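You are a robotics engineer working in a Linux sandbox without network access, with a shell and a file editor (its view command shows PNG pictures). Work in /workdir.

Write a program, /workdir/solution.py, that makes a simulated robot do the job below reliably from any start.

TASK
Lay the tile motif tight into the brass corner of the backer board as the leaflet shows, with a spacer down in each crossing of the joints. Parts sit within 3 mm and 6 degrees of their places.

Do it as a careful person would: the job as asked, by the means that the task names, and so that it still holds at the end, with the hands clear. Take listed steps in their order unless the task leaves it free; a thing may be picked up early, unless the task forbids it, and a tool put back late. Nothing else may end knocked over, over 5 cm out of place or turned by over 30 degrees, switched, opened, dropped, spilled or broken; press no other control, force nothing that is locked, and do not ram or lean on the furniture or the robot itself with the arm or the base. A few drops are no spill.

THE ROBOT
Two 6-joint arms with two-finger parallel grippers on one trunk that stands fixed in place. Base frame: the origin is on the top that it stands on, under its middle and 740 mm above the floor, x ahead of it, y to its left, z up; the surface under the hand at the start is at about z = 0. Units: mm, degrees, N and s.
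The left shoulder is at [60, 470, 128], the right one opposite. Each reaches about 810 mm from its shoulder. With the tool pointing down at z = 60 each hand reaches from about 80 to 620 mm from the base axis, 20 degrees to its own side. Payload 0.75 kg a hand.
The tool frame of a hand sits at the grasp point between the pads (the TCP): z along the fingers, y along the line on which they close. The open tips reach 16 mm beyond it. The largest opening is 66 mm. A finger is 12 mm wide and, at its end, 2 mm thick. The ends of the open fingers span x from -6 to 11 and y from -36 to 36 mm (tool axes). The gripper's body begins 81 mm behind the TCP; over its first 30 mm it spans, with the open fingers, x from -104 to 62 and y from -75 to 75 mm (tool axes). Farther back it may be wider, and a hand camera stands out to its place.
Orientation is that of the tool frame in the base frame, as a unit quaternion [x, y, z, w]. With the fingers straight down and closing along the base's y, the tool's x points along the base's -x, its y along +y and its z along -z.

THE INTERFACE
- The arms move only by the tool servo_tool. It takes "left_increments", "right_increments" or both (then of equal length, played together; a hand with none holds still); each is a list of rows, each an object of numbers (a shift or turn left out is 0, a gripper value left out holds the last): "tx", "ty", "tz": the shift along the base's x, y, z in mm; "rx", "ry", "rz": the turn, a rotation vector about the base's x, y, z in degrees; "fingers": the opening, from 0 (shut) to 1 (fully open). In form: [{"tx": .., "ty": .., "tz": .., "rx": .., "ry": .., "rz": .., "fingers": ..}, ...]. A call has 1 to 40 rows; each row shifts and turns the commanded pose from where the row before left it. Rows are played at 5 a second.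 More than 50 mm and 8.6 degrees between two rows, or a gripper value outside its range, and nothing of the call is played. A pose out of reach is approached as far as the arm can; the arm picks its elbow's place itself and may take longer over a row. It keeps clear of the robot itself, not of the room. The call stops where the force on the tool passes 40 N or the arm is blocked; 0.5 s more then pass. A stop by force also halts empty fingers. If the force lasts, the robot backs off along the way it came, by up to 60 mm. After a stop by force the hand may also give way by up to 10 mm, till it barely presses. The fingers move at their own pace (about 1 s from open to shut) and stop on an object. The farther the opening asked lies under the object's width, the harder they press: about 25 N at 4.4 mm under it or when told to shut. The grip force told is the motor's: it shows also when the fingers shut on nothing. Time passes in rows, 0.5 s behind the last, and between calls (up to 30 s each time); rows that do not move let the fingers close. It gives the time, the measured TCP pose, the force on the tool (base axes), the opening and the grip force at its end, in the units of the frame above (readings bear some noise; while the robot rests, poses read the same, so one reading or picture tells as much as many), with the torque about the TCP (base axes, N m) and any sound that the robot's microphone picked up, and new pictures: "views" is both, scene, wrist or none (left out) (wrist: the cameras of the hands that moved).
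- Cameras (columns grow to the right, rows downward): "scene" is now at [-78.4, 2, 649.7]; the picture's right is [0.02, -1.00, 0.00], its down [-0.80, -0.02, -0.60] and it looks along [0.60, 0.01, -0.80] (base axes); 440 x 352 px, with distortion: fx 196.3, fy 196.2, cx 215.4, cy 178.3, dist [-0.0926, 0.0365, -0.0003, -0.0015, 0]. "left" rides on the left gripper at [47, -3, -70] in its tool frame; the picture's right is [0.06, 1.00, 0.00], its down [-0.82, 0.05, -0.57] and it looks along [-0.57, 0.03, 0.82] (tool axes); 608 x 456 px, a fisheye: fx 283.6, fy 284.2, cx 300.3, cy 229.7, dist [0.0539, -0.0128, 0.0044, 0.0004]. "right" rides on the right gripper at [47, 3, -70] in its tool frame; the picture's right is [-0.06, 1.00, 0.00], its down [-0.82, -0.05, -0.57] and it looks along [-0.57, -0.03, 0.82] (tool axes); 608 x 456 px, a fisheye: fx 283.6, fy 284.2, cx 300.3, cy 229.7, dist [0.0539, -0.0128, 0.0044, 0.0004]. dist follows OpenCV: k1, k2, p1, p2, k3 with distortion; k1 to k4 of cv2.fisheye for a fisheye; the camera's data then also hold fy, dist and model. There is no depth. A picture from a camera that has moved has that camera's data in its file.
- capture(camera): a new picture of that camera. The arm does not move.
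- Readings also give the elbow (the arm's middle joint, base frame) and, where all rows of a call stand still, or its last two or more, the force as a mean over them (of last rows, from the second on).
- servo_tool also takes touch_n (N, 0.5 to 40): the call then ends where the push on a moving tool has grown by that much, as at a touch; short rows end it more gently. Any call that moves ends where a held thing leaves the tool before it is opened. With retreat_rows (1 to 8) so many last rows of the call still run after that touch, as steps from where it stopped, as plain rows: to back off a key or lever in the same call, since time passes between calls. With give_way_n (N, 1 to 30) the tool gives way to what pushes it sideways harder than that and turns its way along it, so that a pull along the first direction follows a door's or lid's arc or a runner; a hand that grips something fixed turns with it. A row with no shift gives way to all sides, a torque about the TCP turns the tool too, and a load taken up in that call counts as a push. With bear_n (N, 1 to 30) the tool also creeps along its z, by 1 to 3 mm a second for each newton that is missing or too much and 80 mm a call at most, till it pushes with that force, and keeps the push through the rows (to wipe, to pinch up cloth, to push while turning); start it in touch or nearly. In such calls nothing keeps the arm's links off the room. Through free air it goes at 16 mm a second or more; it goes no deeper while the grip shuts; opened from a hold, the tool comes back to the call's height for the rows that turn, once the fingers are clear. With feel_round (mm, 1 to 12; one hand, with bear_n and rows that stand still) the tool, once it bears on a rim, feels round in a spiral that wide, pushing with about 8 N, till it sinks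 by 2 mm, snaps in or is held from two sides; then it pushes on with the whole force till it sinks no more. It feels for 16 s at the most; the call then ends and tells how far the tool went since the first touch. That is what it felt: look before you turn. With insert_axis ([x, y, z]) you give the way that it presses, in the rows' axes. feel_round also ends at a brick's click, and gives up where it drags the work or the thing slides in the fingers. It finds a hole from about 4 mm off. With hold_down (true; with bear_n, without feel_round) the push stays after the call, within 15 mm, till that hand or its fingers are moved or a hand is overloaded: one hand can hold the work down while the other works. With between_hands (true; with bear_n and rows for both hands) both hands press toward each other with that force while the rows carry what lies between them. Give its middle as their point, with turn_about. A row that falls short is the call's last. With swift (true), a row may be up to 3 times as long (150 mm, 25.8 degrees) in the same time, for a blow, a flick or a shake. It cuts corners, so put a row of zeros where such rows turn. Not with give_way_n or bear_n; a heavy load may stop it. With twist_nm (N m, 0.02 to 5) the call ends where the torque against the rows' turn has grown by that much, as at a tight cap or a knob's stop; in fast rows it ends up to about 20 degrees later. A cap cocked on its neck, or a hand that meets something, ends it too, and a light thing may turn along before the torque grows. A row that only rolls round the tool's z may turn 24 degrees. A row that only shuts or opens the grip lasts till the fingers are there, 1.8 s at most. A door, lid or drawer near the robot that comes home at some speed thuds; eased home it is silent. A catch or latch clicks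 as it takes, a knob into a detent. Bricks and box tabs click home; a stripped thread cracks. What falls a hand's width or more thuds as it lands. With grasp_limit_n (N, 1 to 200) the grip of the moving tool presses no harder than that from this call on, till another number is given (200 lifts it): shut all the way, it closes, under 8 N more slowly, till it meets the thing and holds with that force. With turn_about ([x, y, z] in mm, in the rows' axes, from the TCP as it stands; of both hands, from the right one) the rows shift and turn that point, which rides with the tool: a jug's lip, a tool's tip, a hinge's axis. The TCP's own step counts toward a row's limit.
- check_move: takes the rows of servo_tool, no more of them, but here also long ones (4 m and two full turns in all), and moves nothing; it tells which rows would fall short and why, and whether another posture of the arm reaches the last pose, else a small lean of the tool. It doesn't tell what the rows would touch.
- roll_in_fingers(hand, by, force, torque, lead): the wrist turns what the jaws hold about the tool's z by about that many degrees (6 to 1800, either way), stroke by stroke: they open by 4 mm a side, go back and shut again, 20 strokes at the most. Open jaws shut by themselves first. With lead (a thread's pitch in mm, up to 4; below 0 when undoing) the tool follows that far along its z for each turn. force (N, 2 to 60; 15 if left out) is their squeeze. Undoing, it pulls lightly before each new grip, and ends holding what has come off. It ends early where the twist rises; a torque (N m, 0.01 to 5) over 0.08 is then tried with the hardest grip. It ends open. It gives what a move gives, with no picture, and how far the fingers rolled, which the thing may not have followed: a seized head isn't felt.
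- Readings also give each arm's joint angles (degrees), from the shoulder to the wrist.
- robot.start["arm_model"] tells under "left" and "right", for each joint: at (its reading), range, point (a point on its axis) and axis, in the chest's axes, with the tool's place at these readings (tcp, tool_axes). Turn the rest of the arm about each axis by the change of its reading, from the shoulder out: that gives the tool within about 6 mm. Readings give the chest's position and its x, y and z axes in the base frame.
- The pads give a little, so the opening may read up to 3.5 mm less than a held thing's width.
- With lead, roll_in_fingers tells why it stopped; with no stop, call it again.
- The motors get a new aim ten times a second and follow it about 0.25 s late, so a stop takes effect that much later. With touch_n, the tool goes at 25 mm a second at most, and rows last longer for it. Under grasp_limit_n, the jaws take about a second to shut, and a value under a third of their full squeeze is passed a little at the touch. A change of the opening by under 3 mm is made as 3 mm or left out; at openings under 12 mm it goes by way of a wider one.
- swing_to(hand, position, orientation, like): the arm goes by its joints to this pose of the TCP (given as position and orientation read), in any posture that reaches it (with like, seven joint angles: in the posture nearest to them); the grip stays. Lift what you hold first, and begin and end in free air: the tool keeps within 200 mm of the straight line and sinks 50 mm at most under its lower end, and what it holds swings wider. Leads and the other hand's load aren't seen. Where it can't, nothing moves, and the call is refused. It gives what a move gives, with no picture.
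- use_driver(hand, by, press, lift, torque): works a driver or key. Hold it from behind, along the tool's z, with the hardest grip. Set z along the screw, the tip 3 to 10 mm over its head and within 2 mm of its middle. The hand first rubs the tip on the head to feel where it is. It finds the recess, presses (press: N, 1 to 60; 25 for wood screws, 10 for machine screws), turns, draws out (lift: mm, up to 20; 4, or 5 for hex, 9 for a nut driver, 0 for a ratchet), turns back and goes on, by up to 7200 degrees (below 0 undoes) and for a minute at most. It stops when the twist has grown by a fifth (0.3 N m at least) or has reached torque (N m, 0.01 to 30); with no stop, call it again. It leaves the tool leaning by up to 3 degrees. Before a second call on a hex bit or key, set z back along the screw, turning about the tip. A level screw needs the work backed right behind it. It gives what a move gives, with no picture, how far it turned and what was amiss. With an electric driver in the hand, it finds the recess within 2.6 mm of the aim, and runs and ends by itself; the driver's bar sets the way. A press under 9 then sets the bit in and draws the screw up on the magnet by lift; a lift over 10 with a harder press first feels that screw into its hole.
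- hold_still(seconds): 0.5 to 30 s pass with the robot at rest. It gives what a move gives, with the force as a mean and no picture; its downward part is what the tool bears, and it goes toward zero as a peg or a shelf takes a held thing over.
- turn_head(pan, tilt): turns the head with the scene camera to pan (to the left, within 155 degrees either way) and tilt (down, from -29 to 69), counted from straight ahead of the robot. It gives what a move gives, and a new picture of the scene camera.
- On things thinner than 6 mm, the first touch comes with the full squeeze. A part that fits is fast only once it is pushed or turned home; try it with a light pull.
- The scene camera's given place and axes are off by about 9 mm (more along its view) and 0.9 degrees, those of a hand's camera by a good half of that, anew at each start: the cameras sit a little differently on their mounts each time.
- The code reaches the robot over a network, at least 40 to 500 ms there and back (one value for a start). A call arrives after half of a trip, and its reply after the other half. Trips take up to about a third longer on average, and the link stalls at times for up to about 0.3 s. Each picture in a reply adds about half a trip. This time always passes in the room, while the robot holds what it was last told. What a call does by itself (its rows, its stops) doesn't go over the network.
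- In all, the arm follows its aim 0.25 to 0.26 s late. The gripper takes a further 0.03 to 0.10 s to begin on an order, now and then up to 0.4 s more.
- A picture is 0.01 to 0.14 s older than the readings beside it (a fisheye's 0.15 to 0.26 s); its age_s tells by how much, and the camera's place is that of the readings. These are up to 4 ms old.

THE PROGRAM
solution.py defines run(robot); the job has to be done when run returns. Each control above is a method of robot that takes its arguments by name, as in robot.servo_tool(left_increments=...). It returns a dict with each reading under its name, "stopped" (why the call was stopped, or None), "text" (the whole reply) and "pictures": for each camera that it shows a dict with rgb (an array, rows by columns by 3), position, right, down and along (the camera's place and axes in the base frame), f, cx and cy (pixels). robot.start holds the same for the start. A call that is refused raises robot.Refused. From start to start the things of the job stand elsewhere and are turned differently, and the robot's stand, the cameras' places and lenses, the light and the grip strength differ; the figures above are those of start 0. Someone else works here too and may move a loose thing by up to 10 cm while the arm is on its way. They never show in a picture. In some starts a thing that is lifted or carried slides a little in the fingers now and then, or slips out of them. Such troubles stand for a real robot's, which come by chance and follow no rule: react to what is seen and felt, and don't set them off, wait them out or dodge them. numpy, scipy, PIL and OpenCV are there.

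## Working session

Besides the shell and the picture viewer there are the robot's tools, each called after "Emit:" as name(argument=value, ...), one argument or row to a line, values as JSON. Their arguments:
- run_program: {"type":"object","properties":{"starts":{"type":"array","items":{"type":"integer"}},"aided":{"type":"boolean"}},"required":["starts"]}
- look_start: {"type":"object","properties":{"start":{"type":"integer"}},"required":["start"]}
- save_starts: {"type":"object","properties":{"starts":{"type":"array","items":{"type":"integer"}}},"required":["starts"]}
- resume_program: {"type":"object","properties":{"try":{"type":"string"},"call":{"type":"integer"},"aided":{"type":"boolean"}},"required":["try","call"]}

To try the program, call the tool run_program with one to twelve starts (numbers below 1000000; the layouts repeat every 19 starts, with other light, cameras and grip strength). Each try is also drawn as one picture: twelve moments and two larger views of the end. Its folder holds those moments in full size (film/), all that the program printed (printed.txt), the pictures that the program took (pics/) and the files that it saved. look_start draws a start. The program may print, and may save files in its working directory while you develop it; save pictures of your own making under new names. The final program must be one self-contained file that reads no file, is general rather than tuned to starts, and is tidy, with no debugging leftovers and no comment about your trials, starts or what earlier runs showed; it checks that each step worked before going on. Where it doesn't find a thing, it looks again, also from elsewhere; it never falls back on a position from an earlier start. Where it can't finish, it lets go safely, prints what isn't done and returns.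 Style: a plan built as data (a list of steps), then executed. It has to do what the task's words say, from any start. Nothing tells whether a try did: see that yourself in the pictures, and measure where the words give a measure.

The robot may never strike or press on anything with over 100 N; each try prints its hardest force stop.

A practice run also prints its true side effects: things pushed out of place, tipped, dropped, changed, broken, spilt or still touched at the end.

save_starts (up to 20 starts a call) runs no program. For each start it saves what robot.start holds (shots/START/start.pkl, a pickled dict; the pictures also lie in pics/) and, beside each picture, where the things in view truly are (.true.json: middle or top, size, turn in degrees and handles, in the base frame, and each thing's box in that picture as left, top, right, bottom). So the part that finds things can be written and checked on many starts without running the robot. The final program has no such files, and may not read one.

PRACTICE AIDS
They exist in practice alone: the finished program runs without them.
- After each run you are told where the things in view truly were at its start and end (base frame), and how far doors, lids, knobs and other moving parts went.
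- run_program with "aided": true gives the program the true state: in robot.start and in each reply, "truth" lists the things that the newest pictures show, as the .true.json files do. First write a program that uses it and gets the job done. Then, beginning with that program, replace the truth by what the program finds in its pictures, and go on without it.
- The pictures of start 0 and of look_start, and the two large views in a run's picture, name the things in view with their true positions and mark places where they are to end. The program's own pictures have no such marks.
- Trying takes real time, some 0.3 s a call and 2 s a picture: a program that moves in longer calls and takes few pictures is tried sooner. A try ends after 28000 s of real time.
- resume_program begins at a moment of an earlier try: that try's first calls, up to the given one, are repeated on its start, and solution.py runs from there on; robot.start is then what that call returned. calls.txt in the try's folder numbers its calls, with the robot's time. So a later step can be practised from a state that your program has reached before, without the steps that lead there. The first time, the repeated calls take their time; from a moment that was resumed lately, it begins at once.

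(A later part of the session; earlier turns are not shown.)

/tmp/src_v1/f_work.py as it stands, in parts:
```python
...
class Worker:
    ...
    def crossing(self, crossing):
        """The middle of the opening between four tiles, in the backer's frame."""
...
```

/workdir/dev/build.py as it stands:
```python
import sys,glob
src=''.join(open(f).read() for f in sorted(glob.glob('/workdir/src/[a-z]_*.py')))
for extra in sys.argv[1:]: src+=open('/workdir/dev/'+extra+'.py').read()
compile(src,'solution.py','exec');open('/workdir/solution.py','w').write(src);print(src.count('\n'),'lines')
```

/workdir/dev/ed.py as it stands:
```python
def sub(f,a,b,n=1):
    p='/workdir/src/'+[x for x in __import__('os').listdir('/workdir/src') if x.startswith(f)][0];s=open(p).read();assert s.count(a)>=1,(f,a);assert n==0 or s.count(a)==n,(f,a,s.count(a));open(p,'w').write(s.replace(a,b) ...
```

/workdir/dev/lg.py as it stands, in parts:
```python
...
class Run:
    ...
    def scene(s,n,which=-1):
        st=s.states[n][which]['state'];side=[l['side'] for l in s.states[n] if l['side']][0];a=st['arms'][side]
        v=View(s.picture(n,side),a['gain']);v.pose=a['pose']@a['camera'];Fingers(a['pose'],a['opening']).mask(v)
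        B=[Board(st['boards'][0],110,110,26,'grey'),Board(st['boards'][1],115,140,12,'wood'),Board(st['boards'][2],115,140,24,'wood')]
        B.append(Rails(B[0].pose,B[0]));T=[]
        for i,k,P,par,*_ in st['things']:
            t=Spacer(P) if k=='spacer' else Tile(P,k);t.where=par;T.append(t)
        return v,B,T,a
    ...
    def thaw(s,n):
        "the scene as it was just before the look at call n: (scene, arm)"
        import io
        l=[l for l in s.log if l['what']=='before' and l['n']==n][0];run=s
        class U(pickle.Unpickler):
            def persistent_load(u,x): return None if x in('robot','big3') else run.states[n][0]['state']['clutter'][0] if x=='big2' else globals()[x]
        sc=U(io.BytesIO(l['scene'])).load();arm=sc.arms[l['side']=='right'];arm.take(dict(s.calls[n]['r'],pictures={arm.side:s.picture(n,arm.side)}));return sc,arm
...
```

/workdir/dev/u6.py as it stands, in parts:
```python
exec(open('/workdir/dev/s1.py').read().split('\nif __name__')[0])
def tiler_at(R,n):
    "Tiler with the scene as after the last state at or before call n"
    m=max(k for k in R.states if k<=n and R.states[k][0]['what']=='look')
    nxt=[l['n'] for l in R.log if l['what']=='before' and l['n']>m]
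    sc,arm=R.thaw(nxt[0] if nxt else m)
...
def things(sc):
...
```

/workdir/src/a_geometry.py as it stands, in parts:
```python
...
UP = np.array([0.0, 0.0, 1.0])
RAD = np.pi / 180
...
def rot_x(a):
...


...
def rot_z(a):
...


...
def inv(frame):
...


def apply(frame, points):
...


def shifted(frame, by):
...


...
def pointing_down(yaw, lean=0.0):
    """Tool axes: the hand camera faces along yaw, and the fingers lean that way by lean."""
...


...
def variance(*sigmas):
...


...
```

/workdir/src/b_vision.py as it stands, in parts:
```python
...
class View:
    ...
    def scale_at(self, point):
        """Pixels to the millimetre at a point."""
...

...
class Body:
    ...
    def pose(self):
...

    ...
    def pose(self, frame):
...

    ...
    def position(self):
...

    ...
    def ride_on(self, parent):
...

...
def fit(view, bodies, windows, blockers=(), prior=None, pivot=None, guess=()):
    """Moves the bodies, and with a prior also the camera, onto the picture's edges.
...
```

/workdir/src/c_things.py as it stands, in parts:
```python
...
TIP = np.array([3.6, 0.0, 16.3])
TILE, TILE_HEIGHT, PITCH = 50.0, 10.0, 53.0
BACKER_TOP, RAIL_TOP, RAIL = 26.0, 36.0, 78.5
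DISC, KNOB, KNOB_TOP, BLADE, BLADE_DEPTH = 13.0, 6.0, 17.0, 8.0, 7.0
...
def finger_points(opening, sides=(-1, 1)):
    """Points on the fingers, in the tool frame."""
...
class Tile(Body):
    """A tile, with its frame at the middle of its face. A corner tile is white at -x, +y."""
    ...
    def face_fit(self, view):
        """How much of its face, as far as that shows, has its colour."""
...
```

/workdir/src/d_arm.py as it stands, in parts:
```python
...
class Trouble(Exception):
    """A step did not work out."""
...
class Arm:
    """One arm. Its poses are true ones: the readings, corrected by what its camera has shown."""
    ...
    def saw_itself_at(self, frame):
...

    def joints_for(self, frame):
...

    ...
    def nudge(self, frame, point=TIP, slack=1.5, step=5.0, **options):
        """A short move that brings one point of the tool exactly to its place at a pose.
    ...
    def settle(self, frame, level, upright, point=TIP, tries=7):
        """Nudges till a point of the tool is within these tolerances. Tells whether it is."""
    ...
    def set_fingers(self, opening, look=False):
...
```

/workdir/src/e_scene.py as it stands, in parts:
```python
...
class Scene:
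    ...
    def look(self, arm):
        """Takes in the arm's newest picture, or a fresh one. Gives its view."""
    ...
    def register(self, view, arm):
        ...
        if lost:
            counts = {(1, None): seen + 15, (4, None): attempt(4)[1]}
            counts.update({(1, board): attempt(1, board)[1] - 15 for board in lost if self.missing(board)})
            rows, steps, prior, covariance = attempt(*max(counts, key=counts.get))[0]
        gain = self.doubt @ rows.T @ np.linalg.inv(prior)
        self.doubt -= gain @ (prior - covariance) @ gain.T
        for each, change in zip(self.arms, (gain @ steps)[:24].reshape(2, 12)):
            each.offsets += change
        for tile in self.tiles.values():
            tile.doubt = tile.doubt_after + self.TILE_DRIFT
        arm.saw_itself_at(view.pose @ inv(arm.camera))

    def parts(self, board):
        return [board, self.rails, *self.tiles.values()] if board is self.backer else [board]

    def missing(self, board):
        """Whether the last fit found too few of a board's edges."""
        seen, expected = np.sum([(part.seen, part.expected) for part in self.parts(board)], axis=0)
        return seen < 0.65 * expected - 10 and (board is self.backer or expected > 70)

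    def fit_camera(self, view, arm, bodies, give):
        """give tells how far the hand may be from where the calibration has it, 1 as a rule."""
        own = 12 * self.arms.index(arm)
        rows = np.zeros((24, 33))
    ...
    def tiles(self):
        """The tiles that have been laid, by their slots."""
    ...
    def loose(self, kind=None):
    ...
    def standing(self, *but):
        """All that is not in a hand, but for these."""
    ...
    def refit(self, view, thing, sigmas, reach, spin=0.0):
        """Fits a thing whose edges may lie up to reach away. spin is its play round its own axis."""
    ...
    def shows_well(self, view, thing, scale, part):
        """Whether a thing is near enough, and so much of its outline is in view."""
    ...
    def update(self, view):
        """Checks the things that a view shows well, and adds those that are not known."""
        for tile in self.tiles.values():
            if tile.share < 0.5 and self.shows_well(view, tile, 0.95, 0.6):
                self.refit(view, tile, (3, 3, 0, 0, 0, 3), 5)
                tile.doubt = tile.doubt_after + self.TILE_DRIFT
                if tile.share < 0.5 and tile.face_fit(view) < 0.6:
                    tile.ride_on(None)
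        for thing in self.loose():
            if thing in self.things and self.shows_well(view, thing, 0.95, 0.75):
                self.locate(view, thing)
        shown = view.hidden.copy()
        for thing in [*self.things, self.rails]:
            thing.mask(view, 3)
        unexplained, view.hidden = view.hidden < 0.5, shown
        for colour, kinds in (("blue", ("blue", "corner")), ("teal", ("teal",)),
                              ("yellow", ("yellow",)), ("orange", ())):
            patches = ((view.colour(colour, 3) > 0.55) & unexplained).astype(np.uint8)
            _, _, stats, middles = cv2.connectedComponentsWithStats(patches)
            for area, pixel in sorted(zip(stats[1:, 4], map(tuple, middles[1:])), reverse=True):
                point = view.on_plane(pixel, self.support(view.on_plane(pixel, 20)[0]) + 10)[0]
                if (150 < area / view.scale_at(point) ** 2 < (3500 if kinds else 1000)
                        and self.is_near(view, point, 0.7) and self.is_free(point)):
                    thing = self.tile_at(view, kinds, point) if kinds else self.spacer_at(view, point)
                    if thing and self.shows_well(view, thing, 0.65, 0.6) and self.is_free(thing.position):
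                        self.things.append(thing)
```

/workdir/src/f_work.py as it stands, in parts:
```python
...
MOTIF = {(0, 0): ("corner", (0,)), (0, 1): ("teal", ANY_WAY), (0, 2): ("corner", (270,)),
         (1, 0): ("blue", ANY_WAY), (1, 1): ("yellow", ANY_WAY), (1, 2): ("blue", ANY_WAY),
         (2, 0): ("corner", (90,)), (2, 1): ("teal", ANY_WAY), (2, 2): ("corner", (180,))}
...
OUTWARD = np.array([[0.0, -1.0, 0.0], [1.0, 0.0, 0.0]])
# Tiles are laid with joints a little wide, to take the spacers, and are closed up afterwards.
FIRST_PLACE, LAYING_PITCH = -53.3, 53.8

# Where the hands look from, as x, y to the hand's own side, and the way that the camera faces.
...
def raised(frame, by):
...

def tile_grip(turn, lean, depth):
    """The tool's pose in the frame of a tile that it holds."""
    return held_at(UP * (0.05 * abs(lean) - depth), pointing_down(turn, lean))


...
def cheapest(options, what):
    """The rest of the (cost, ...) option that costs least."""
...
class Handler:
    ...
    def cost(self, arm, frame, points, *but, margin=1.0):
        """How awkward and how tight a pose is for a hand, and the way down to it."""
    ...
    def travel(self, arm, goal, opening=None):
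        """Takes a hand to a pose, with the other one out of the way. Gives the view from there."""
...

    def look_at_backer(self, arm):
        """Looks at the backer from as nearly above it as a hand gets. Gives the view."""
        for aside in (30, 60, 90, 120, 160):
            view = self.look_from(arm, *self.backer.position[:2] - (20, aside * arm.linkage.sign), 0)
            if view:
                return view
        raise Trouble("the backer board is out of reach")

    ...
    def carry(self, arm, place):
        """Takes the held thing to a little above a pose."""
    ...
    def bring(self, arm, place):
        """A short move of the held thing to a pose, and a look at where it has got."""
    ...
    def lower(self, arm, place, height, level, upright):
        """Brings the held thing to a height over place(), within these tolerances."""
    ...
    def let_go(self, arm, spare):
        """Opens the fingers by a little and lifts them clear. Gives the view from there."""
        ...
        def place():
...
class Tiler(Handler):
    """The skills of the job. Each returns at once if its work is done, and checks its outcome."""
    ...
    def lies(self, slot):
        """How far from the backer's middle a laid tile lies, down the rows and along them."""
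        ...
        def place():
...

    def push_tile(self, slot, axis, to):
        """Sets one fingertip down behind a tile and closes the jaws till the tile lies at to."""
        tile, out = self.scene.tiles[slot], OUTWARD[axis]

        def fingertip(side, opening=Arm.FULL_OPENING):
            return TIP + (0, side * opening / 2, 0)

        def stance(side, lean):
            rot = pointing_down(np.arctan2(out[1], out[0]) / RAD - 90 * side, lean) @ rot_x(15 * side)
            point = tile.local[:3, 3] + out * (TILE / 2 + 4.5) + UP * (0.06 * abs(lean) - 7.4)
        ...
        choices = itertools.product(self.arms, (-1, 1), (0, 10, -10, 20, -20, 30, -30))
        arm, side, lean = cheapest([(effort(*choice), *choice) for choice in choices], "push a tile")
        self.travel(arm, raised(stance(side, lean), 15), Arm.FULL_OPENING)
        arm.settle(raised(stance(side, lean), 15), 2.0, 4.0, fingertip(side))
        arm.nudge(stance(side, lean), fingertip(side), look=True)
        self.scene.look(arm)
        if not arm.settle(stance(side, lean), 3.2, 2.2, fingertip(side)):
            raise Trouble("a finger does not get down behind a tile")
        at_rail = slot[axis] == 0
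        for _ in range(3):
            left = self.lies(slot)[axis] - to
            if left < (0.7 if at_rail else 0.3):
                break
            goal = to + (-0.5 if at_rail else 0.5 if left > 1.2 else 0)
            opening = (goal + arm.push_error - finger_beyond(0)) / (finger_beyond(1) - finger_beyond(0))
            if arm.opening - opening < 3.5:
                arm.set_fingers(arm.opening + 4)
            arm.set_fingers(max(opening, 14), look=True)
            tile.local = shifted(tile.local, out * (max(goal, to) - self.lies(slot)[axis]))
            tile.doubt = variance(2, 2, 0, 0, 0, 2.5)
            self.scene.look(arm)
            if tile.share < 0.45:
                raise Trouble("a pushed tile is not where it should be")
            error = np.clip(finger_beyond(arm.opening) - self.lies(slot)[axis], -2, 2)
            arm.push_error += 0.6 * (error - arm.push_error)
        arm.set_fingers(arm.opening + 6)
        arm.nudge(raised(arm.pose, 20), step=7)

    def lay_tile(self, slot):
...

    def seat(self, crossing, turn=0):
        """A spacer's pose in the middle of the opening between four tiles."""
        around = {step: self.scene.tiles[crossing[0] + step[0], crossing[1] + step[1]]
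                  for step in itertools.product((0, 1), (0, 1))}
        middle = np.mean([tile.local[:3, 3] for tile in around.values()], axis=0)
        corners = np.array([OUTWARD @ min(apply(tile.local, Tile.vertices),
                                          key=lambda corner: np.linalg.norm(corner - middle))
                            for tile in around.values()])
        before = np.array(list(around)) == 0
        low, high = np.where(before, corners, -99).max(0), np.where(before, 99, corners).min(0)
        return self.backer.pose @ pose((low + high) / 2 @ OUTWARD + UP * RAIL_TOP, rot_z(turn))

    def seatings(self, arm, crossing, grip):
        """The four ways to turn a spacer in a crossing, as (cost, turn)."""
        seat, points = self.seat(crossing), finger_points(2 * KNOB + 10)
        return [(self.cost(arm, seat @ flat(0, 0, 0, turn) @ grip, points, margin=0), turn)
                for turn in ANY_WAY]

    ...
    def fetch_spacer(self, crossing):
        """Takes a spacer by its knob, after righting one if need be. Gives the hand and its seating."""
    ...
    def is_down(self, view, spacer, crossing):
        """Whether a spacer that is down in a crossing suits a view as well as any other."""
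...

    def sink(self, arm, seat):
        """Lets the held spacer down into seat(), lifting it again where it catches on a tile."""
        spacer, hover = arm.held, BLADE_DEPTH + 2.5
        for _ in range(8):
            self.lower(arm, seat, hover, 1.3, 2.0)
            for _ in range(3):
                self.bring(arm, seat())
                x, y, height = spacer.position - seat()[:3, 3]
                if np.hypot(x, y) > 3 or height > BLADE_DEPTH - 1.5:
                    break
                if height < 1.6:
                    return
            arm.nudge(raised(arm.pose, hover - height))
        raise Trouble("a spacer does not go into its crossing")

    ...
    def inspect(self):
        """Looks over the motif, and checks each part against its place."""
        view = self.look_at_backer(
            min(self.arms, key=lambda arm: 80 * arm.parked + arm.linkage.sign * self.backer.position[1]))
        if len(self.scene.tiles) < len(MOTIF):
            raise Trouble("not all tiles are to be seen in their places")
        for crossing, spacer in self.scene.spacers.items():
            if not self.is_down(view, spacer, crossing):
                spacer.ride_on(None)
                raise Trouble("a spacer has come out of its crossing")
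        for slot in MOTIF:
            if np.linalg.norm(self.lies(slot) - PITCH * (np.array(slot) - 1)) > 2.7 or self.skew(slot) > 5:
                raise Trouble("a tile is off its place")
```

```bash
cd /workdir && cat > /tmp/e.py <<'EOF'
exec(open('/workdir/dev/ed.py').read())
a=open('/workdir/src/f_work.py').read()
old=a[a.index('    def push_tile'):a.index('        at_rail = slot[axis] == 0')]
sub('f',old,'''    def poise_finger(self, tile, out, offset):
        """Brings one fingertip of open jaws over a spot near a tile, with the other one raised.

        Shutting moves it against out. Gives the hand, the finger's side and the pose at the spot.
        """
        def stance(side, lean):
            rot = pointing_down(np.arctan2(out[1], out[0]) / RAD - 90 * side, lean) @ rot_x(15 * side)
            spot = tile.local[:3, 3] + offset + UP * 0.06 * abs(lean)
            return self.backer.pose @ pose(spot - rot @ fingertip(side), rot)

        def effort(arm, side, lean):
            frame, points = stance(side, lean), finger_points(Arm.FULL_OPENING)
            turning = abs(arm.joints_for(frame)[5] - arm.q[5]) / 400
            return (self.cost(arm, frame, points, tile, self.backer, margin=0.5)
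                    + (lean / 25) ** 2 + turning + arm.parked)

        choices = itertools.product(self.arms, (-1, 1), (0, 10, -10, 20, -20, 30, -30))
        arm, side, lean = cheapest([(effort(*choice), *choice) for choice in choices], "push a tile")
        self.travel(arm, raised(stance(side, lean), 17), Arm.FULL_OPENING)
        arm.settle(raised(stance(side, lean), 15), 2.0, 4.0, fingertip(side))
        arm.nudge(stance(side, lean), fingertip(side), look=True)
        self.scene.look(arm)
        return arm, side, stance(side, lean)

    def stroke(self, arm, tile, opening, shift):
        """Shuts the jaws to an opening, which should shift a tile so, and sees what it has done."""
        arm.set_fingers(max(opening, 14), look=True)
        tile.local, tile.doubt = shifted(tile.local, shift), variance(2, 2, 0, 0, 0, 2.5)
        self.scene.look(arm)
        if tile.share < 0.4:
            raise Trouble("a pushed tile is not where it should be")

    def push_tile(self, slot, axis, to):
        """Sets one fingertip down behind a tile and closes the jaws till the tile lies at to."""
        def finger_beyond(opening):
            """How far the fingertip is from the backer's middle, less half a tile."""
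            return out @ apply(inv(self.backer.pose) @ arm.pose, fingertip(side, opening)) - TILE / 2

        tile, out = self.scene.tiles[slot], OUTWARD[axis]
        arm, side, stance = self.poise_finger(tile, out, out * (TILE / 2 + 4.5) - UP * 7.4)
        if not arm.settle(stance, 3.2, 2.2, fingertip(side)):
            raise Trouble("a finger does not get down behind a tile")
''')
sub('f','''            arm.set_fingers(max(opening, 14), look=True)
            tile.local = shifted(tile.local, out * (max(goal, to) - self.lies(slot)[axis]))
            tile.doubt = variance(2, 2, 0, 0, 0, 2.5)
            self.scene.look(arm)
            if tile.share < 0.45:
                raise Trouble("a pushed tile is not where it should be")
''','''            self.stroke(arm, tile, opening, out * (max(goal, to) - self.lies(slot)[axis]))
''')
sub('f','''        arm.set_fingers(arm.opening + 6)
        arm.nudge(raised(arm.pose, 20), step=7)
''','''        arm.set_fingers(Arm.FULL_OPENING)
        arm.nudge(raised(arm.pose, 20), step=7)

    def drag_tile(self, slot, axis, to):
        """Presses one fingertip on a tile's face and closes the jaws till the tile lies at to."""
        tile, sign = self.scene.tiles[slot], np.sign(self.lies(slot)[axis] - to)
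        out = sign * OUTWARD[axis]
        arm, side, _ = self.poise_finger(tile, out, out * 6 - UP * 3.5)
        for _ in range(4):
            before = sign * (self.lies(slot)[axis] - to)
            if before < 0.7:
                break
            self.stroke(arm, tile, arm.opening - 2 * before - 2, -out * before / 2)
            if sign * (self.lies(slot)[axis] - to) > before - 0.5 and arm.lift_force < 15:
                arm.nudge(raised(arm.pose, -3), fingertip(side, arm.opening))
        arm.nudge(raised(arm.pose, 20), step=7, look=True)
        tile.doubt = variance(1, 1, 0, 0, 0, 1)
        self.scene.look(arm)
''')
sub('f','''def tile_grip(turn''','''def fingertip(side, opening=Arm.FULL_OPENING):
    return TIP + (0, side * opening / 2, 0)


def tile_grip(turn''')
a=open('/workdir/src/f_work.py').read()
old=a[a.index('    def seat(self'):a.index('    def seatings')]
sub('f',old,'''    def corners(self, crossing):
        """Where the corners of the four tiles round a crossing lie, by their slots."""
        slots = [(crossing[0] + i, crossing[1] + j) for i in (0, 1) for j in (0, 1)]
        middle = np.mean([self.lies(slot) for slot in slots], axis=0)
        return {slot: min(apply(self.scene.tiles[slot].local, Tile.vertices) @ OUTWARD.T,
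                          key=lambda corner: np.linalg.norm(corner - middle)) for slot in slots}

    def seat(self, crossing, turn=0):
        """A spacer's pose in the middle of the opening between four tiles."""
        corners = self.corners(crossing)
        before, places = np.equal(list(corners), crossing), list(corners.values())
        low, high = np.where(before, places, -99).max(0), np.where(before, 99, places).min(0)
        return self.backer.pose @ pose((low + high) / 2 @ OUTWARD + UP * RAIL_TOP, rot_z(turn))

    def open_crossing(self, crossing):
        """Drags back the tiles that have strayed into the way of a spacer's cross."""
        def stray(slot, axis):
            """How far a tile lies from its place towards the crossing."""
            off = self.lies(slot)[axis] - FIRST_PLACE - LAYING_PITCH * slot[axis]
            return off if slot[axis] == crossing[axis] else -off

        for _ in range(4):
            corners = self.corners(crossing)
            gap, axis, *pair = min((corners[b][axis] - corners[a][axis], axis, a, b) for axis in (0, 1)
                                   for a, b in itertools.permutations(corners, 2) if a[axis] < b[axis])
            if gap > NARROWEST_GAP:
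                return
            slot = max(pair, key=lambda each: stray(each, axis))
            by = max(stray(slot, axis), 3.0 - gap) * (-1 if slot[axis] == crossing[axis] else 1)
            self.drag_tile(slot, axis, self.lies(slot)[axis] + by)
        raise Trouble("a joint is too narrow for its spacer")

''')
sub('f','''FIRST_PLACE, LAYING_PITCH = -53.3, 53.8
''','''FIRST_PLACE, LAYING_PITCH, NARROWEST_GAP = -53.3, 53.8, 1.2
''')
a=open('/workdir/src/f_work.py').read()
old=a[a.index('    def sink(self'):a.index('        if len(self.scene.tiles) < len(MOTIF)')]
sub('f',old,'''    def sink(self, arm, crossing, turn):
        """Lets the held spacer down into a crossing. Where it catches, it is lifted and turned a little."""
        def seat():
            return self.seat(crossing, turn + twist)

        spacer, hover = arm.held, BLADE_DEPTH + 2.5
        for twist in (0, 0, 0, 5, -5, 0):
            self.lower(arm, seat, hover, 1.3, 2.0)
            for _ in range(3):
                self.bring(arm, seat())
                x, y, height = spacer.position - seat()[:3, 3]
                if np.hypot(x, y) > 3 or height > BLADE_DEPTH - 1.5:
                    break
                if height < 1.6:
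                    return
            arm.nudge(raised(arm.pose, hover - height))
        raise Trouble("a spacer does not go into its crossing")

    def spacers_by(self, crossing):
        return [spacer for spacer in self.scene.loose("spacer")
                if np.linalg.norm(spacer.position - self.seat(crossing)[:3, 3]) < 12]

    def claim_spacer(self, view, crossing):
        """Counts a loose spacer as set if a view shows it down in a crossing. Tells whether one is."""
        for spacer in self.spacers_by(crossing)[:1]:
            if self.is_down(view, spacer, crossing):
                spacer.ride_on(self.backer)
                spacer.slot = crossing
        return crossing in self.scene.spacers

    def set_spacer(self, crossing):
        if crossing in self.scene.spacers or (
                self.spacers_by(crossing) and self.claim_spacer(self.look_at_backer(), crossing)):
            return
        if not self.spacers_by(crossing):
            self.open_crossing(crossing)
        arm, turn = self.fetch_spacer(crossing)
        self.carry(arm, self.seat(crossing, turn))
        self.sink(arm, crossing, turn)
        if not self.claim_spacer(self.let_go(arm, 10), crossing):
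            raise Trouble("a spacer is not down in its crossing")

    # -- the finished work

    def inspect(self):
        """Looks over the motif, and checks each part against its place."""
        view = self.look_at_backer()
''')
sub('f','''    def look_at_backer(self, arm):
        """Looks at the backer from as nearly above it as a hand gets. Gives the view."""
''','''    def look_at_backer(self, arm=None):
        """Looks at the backer from as nearly above it as a hand gets. Gives the view."""
        arm = arm or min(self.arms, key=lambda a: 80 * a.parked + a.linkage.sign * self.backer.position[1])
''')
sub('e','''            if tile.share < 0.5 and self.shows_well(view, tile, 0.95, 0.6):
                self.refit(view, tile, (3, 3, 0, 0, 0, 3), 5)
                tile.doubt = tile.doubt_after + self.TILE_DRIFT
                if tile.share < 0.5 and tile.face_fit(view) < 0.6:
                    tile.ride_on(None)
''','''            if tile.share < 0.5 and tile.face_fit(view) < 0.6 and self.shows_well(view, tile, 0.95, 0.6):
                tile.ride_on(None)
''')
sub('e','''        for tile in self.tiles.values():
            tile.doubt = tile.doubt_after + self.TILE_DRIFT
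        arm.saw_itself_at(view.pose @ inv(arm.camera))
''','''        for tile in self.tiles.values():
            if tile.share < 0.6 and tile.expected > 24:
                self.follow(view, tile)
            tile.doubt = tile.doubt_after + self.TILE_DRIFT
        arm.saw_itself_at(view.pose @ inv(arm.camera))

    def follow(self, view, tile):
        """Takes a laid tile to have been knocked aside, if that suits a view much better."""
        knocked = Tile(tile.pose, tile.kind)
        knocked.ride_on(self.backer)
        knocked.doubt = variance(3, 3, 0, 0, 0, 3)
        fit(view, [knocked], (int(min(5 * view.scale_at(tile.position), 14)), 5, 3, 2), self.standing(tile))
        if knocked.share > max(tile.share + 0.25, 0.65):
            tile.local, tile.doubt_after, tile.seen = knocked.local, knocked.doubt_after, knocked.seen
''')
EOF
python3 /tmp/e.py; python3 dev/build.py; cat > /tmp/a.py <<'EOF'
exec(open('/workdir/dev/u6.py').read().split('\nif __name__')[0])
for nm,ns in (('9',(230,233)),('18',(456,461))):
  R=Run('010:'+nm)
  for n in ns:
    sc,arm=R.thaw(n);b={s:t.local[:2,3].copy() for s,t in sc.tiles.items()};v=sc.look(arm)
    print(nm,n,[(s,fmt(t.local[:2,3]-b[s]),t.seen,t.expected,'%.2f'%t.face_fit(v)) for s,t in sc.tiles.items() if t.share<.6 or np.linalg.norm(t.local[:2,3]-b[s])>1])
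import collections
for d in sorted(glob.glob('/workdir/runs/010_start*')):
    R=Run(d.split('/')[-1]);out=[]
    for l in R.log:
        if l['what']=='before' and l['n'] in R.calls and R.calls[l['n']]['stack'][0].startswith('set_spacer') and R.calls[l['n']]['stack'][1:2]==['carry']:
            T=Tiler.__new__(Tiler);T.scene,_=R.thaw(l['n']);T.backer=T.scene.backer
            c=eval(R.calls[l['n']]['stack'][0][11:]);corners=T.corners(c)
            out.append(min(corners[b][axis] - corners[a][axis] for axis in (0, 1) for a, b in itertools.permutations(corners, 2) if a[axis] < b[axis]))
    print(d[-7:],fmt(out))
EOF
python3 /tmp/a.py
```

```text
2221 lines
9 230 [((0, 0), '(0.0 0.0)', 0, 0, '0.00'), ((1, 0), '(0.0 0.0)', 0, 0, '0.00'), ((2, 0), '(0.0 0.0)', 0, 0, '0.00'), ((2, 2), '(-3.1 -0.3)', 147, 165, '1.00')]
9 233 [((0, 0), '(0.0 0.0)', 0, 0, '0.00'), ((1, 0), '(0.0 0.0)', 0, 0, '0.00'), ((2, 0), '(0.0 0.0)', 0, 0, '0.00'), ((2, 2), '(-3.2 -0.2)', 159, 176, '0.99')]
18 456 [((1, 0), '(0.1 -0.3)', 8, 34, '1.00'), ((1, 2), '(1.4 -0.3)', 64, 64, '1.00')]
18 461 [((0, 0), '(-0.1 -0.0)', 24, 42, '1.00')]
_start0 (1.6 3.4 3.2)
start11 ()
start13 (3.5 3.4 2.8 3.8)
start14 (1.8 2.8 3.2 3.5)
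start15 (3.0 3.5 2.3 1.3 0.7)
start16 (3.2 3.2 3.7 3.5)
start17 ()
start18 (2.5 -0.5 -0.7 -0.6)
_start2 (3.5 2.4 4.0 2.3 2.2)
_start3 (2.4 3.8 3.0 3.5)
_start7 (3.6 3.8 3.7)
_start9 (2.3 3.5)
```

```bash
cd /workdir && ls && ls src dev && wc -l src/*.py
```

```text
dev
old
pics
runs
shots
solution.py
src
start0
view
dev:
an1.py
an10.py
an11.py
an12.py
an13.py
an14.py
an15.py
an16.py
an17.py
an2.py
an3.py
an4.py
an5.py
an6.py
an7.py
an8.py
an9.py
build.py
cal.pkl
crop.py
dbg.py
ed.py
exp11.py
exp7.py
handeye.pkl
harness.py
kin.py
lg.py
lib0.py
lib1.py
m1.py
m2.py
m3.py
m4.py
mock.py
mon.py
mont.py
q1.py
q2.py
q3.py
q4.py
q5.py
r1.py
s1.py
s2.py
s3.py
s4.py
s5.py
s6.py
s7.py
s8.py
s9.py
t1.py
t2.py
t3.py
t4.py
t5.py
t6.py
u1.py
u2.py
u3.py
u4.py
u5.py
u6.py
u7.py
v0.py
v1.py
v2.py
v3.py
v4.py

src:
a_geometry.py
b_vision.py
c_things.py
d_arm.py
e_scene.py
f_work.py
g_plan.py
   131 src/a_geometry.py
   423 src/b_vision.py
   251 src/c_things.py
   307 src/d_arm.py
   387 src/e_scene.py
   685 src/f_work.py
    37 src/g_plan.py
  2221 total
```

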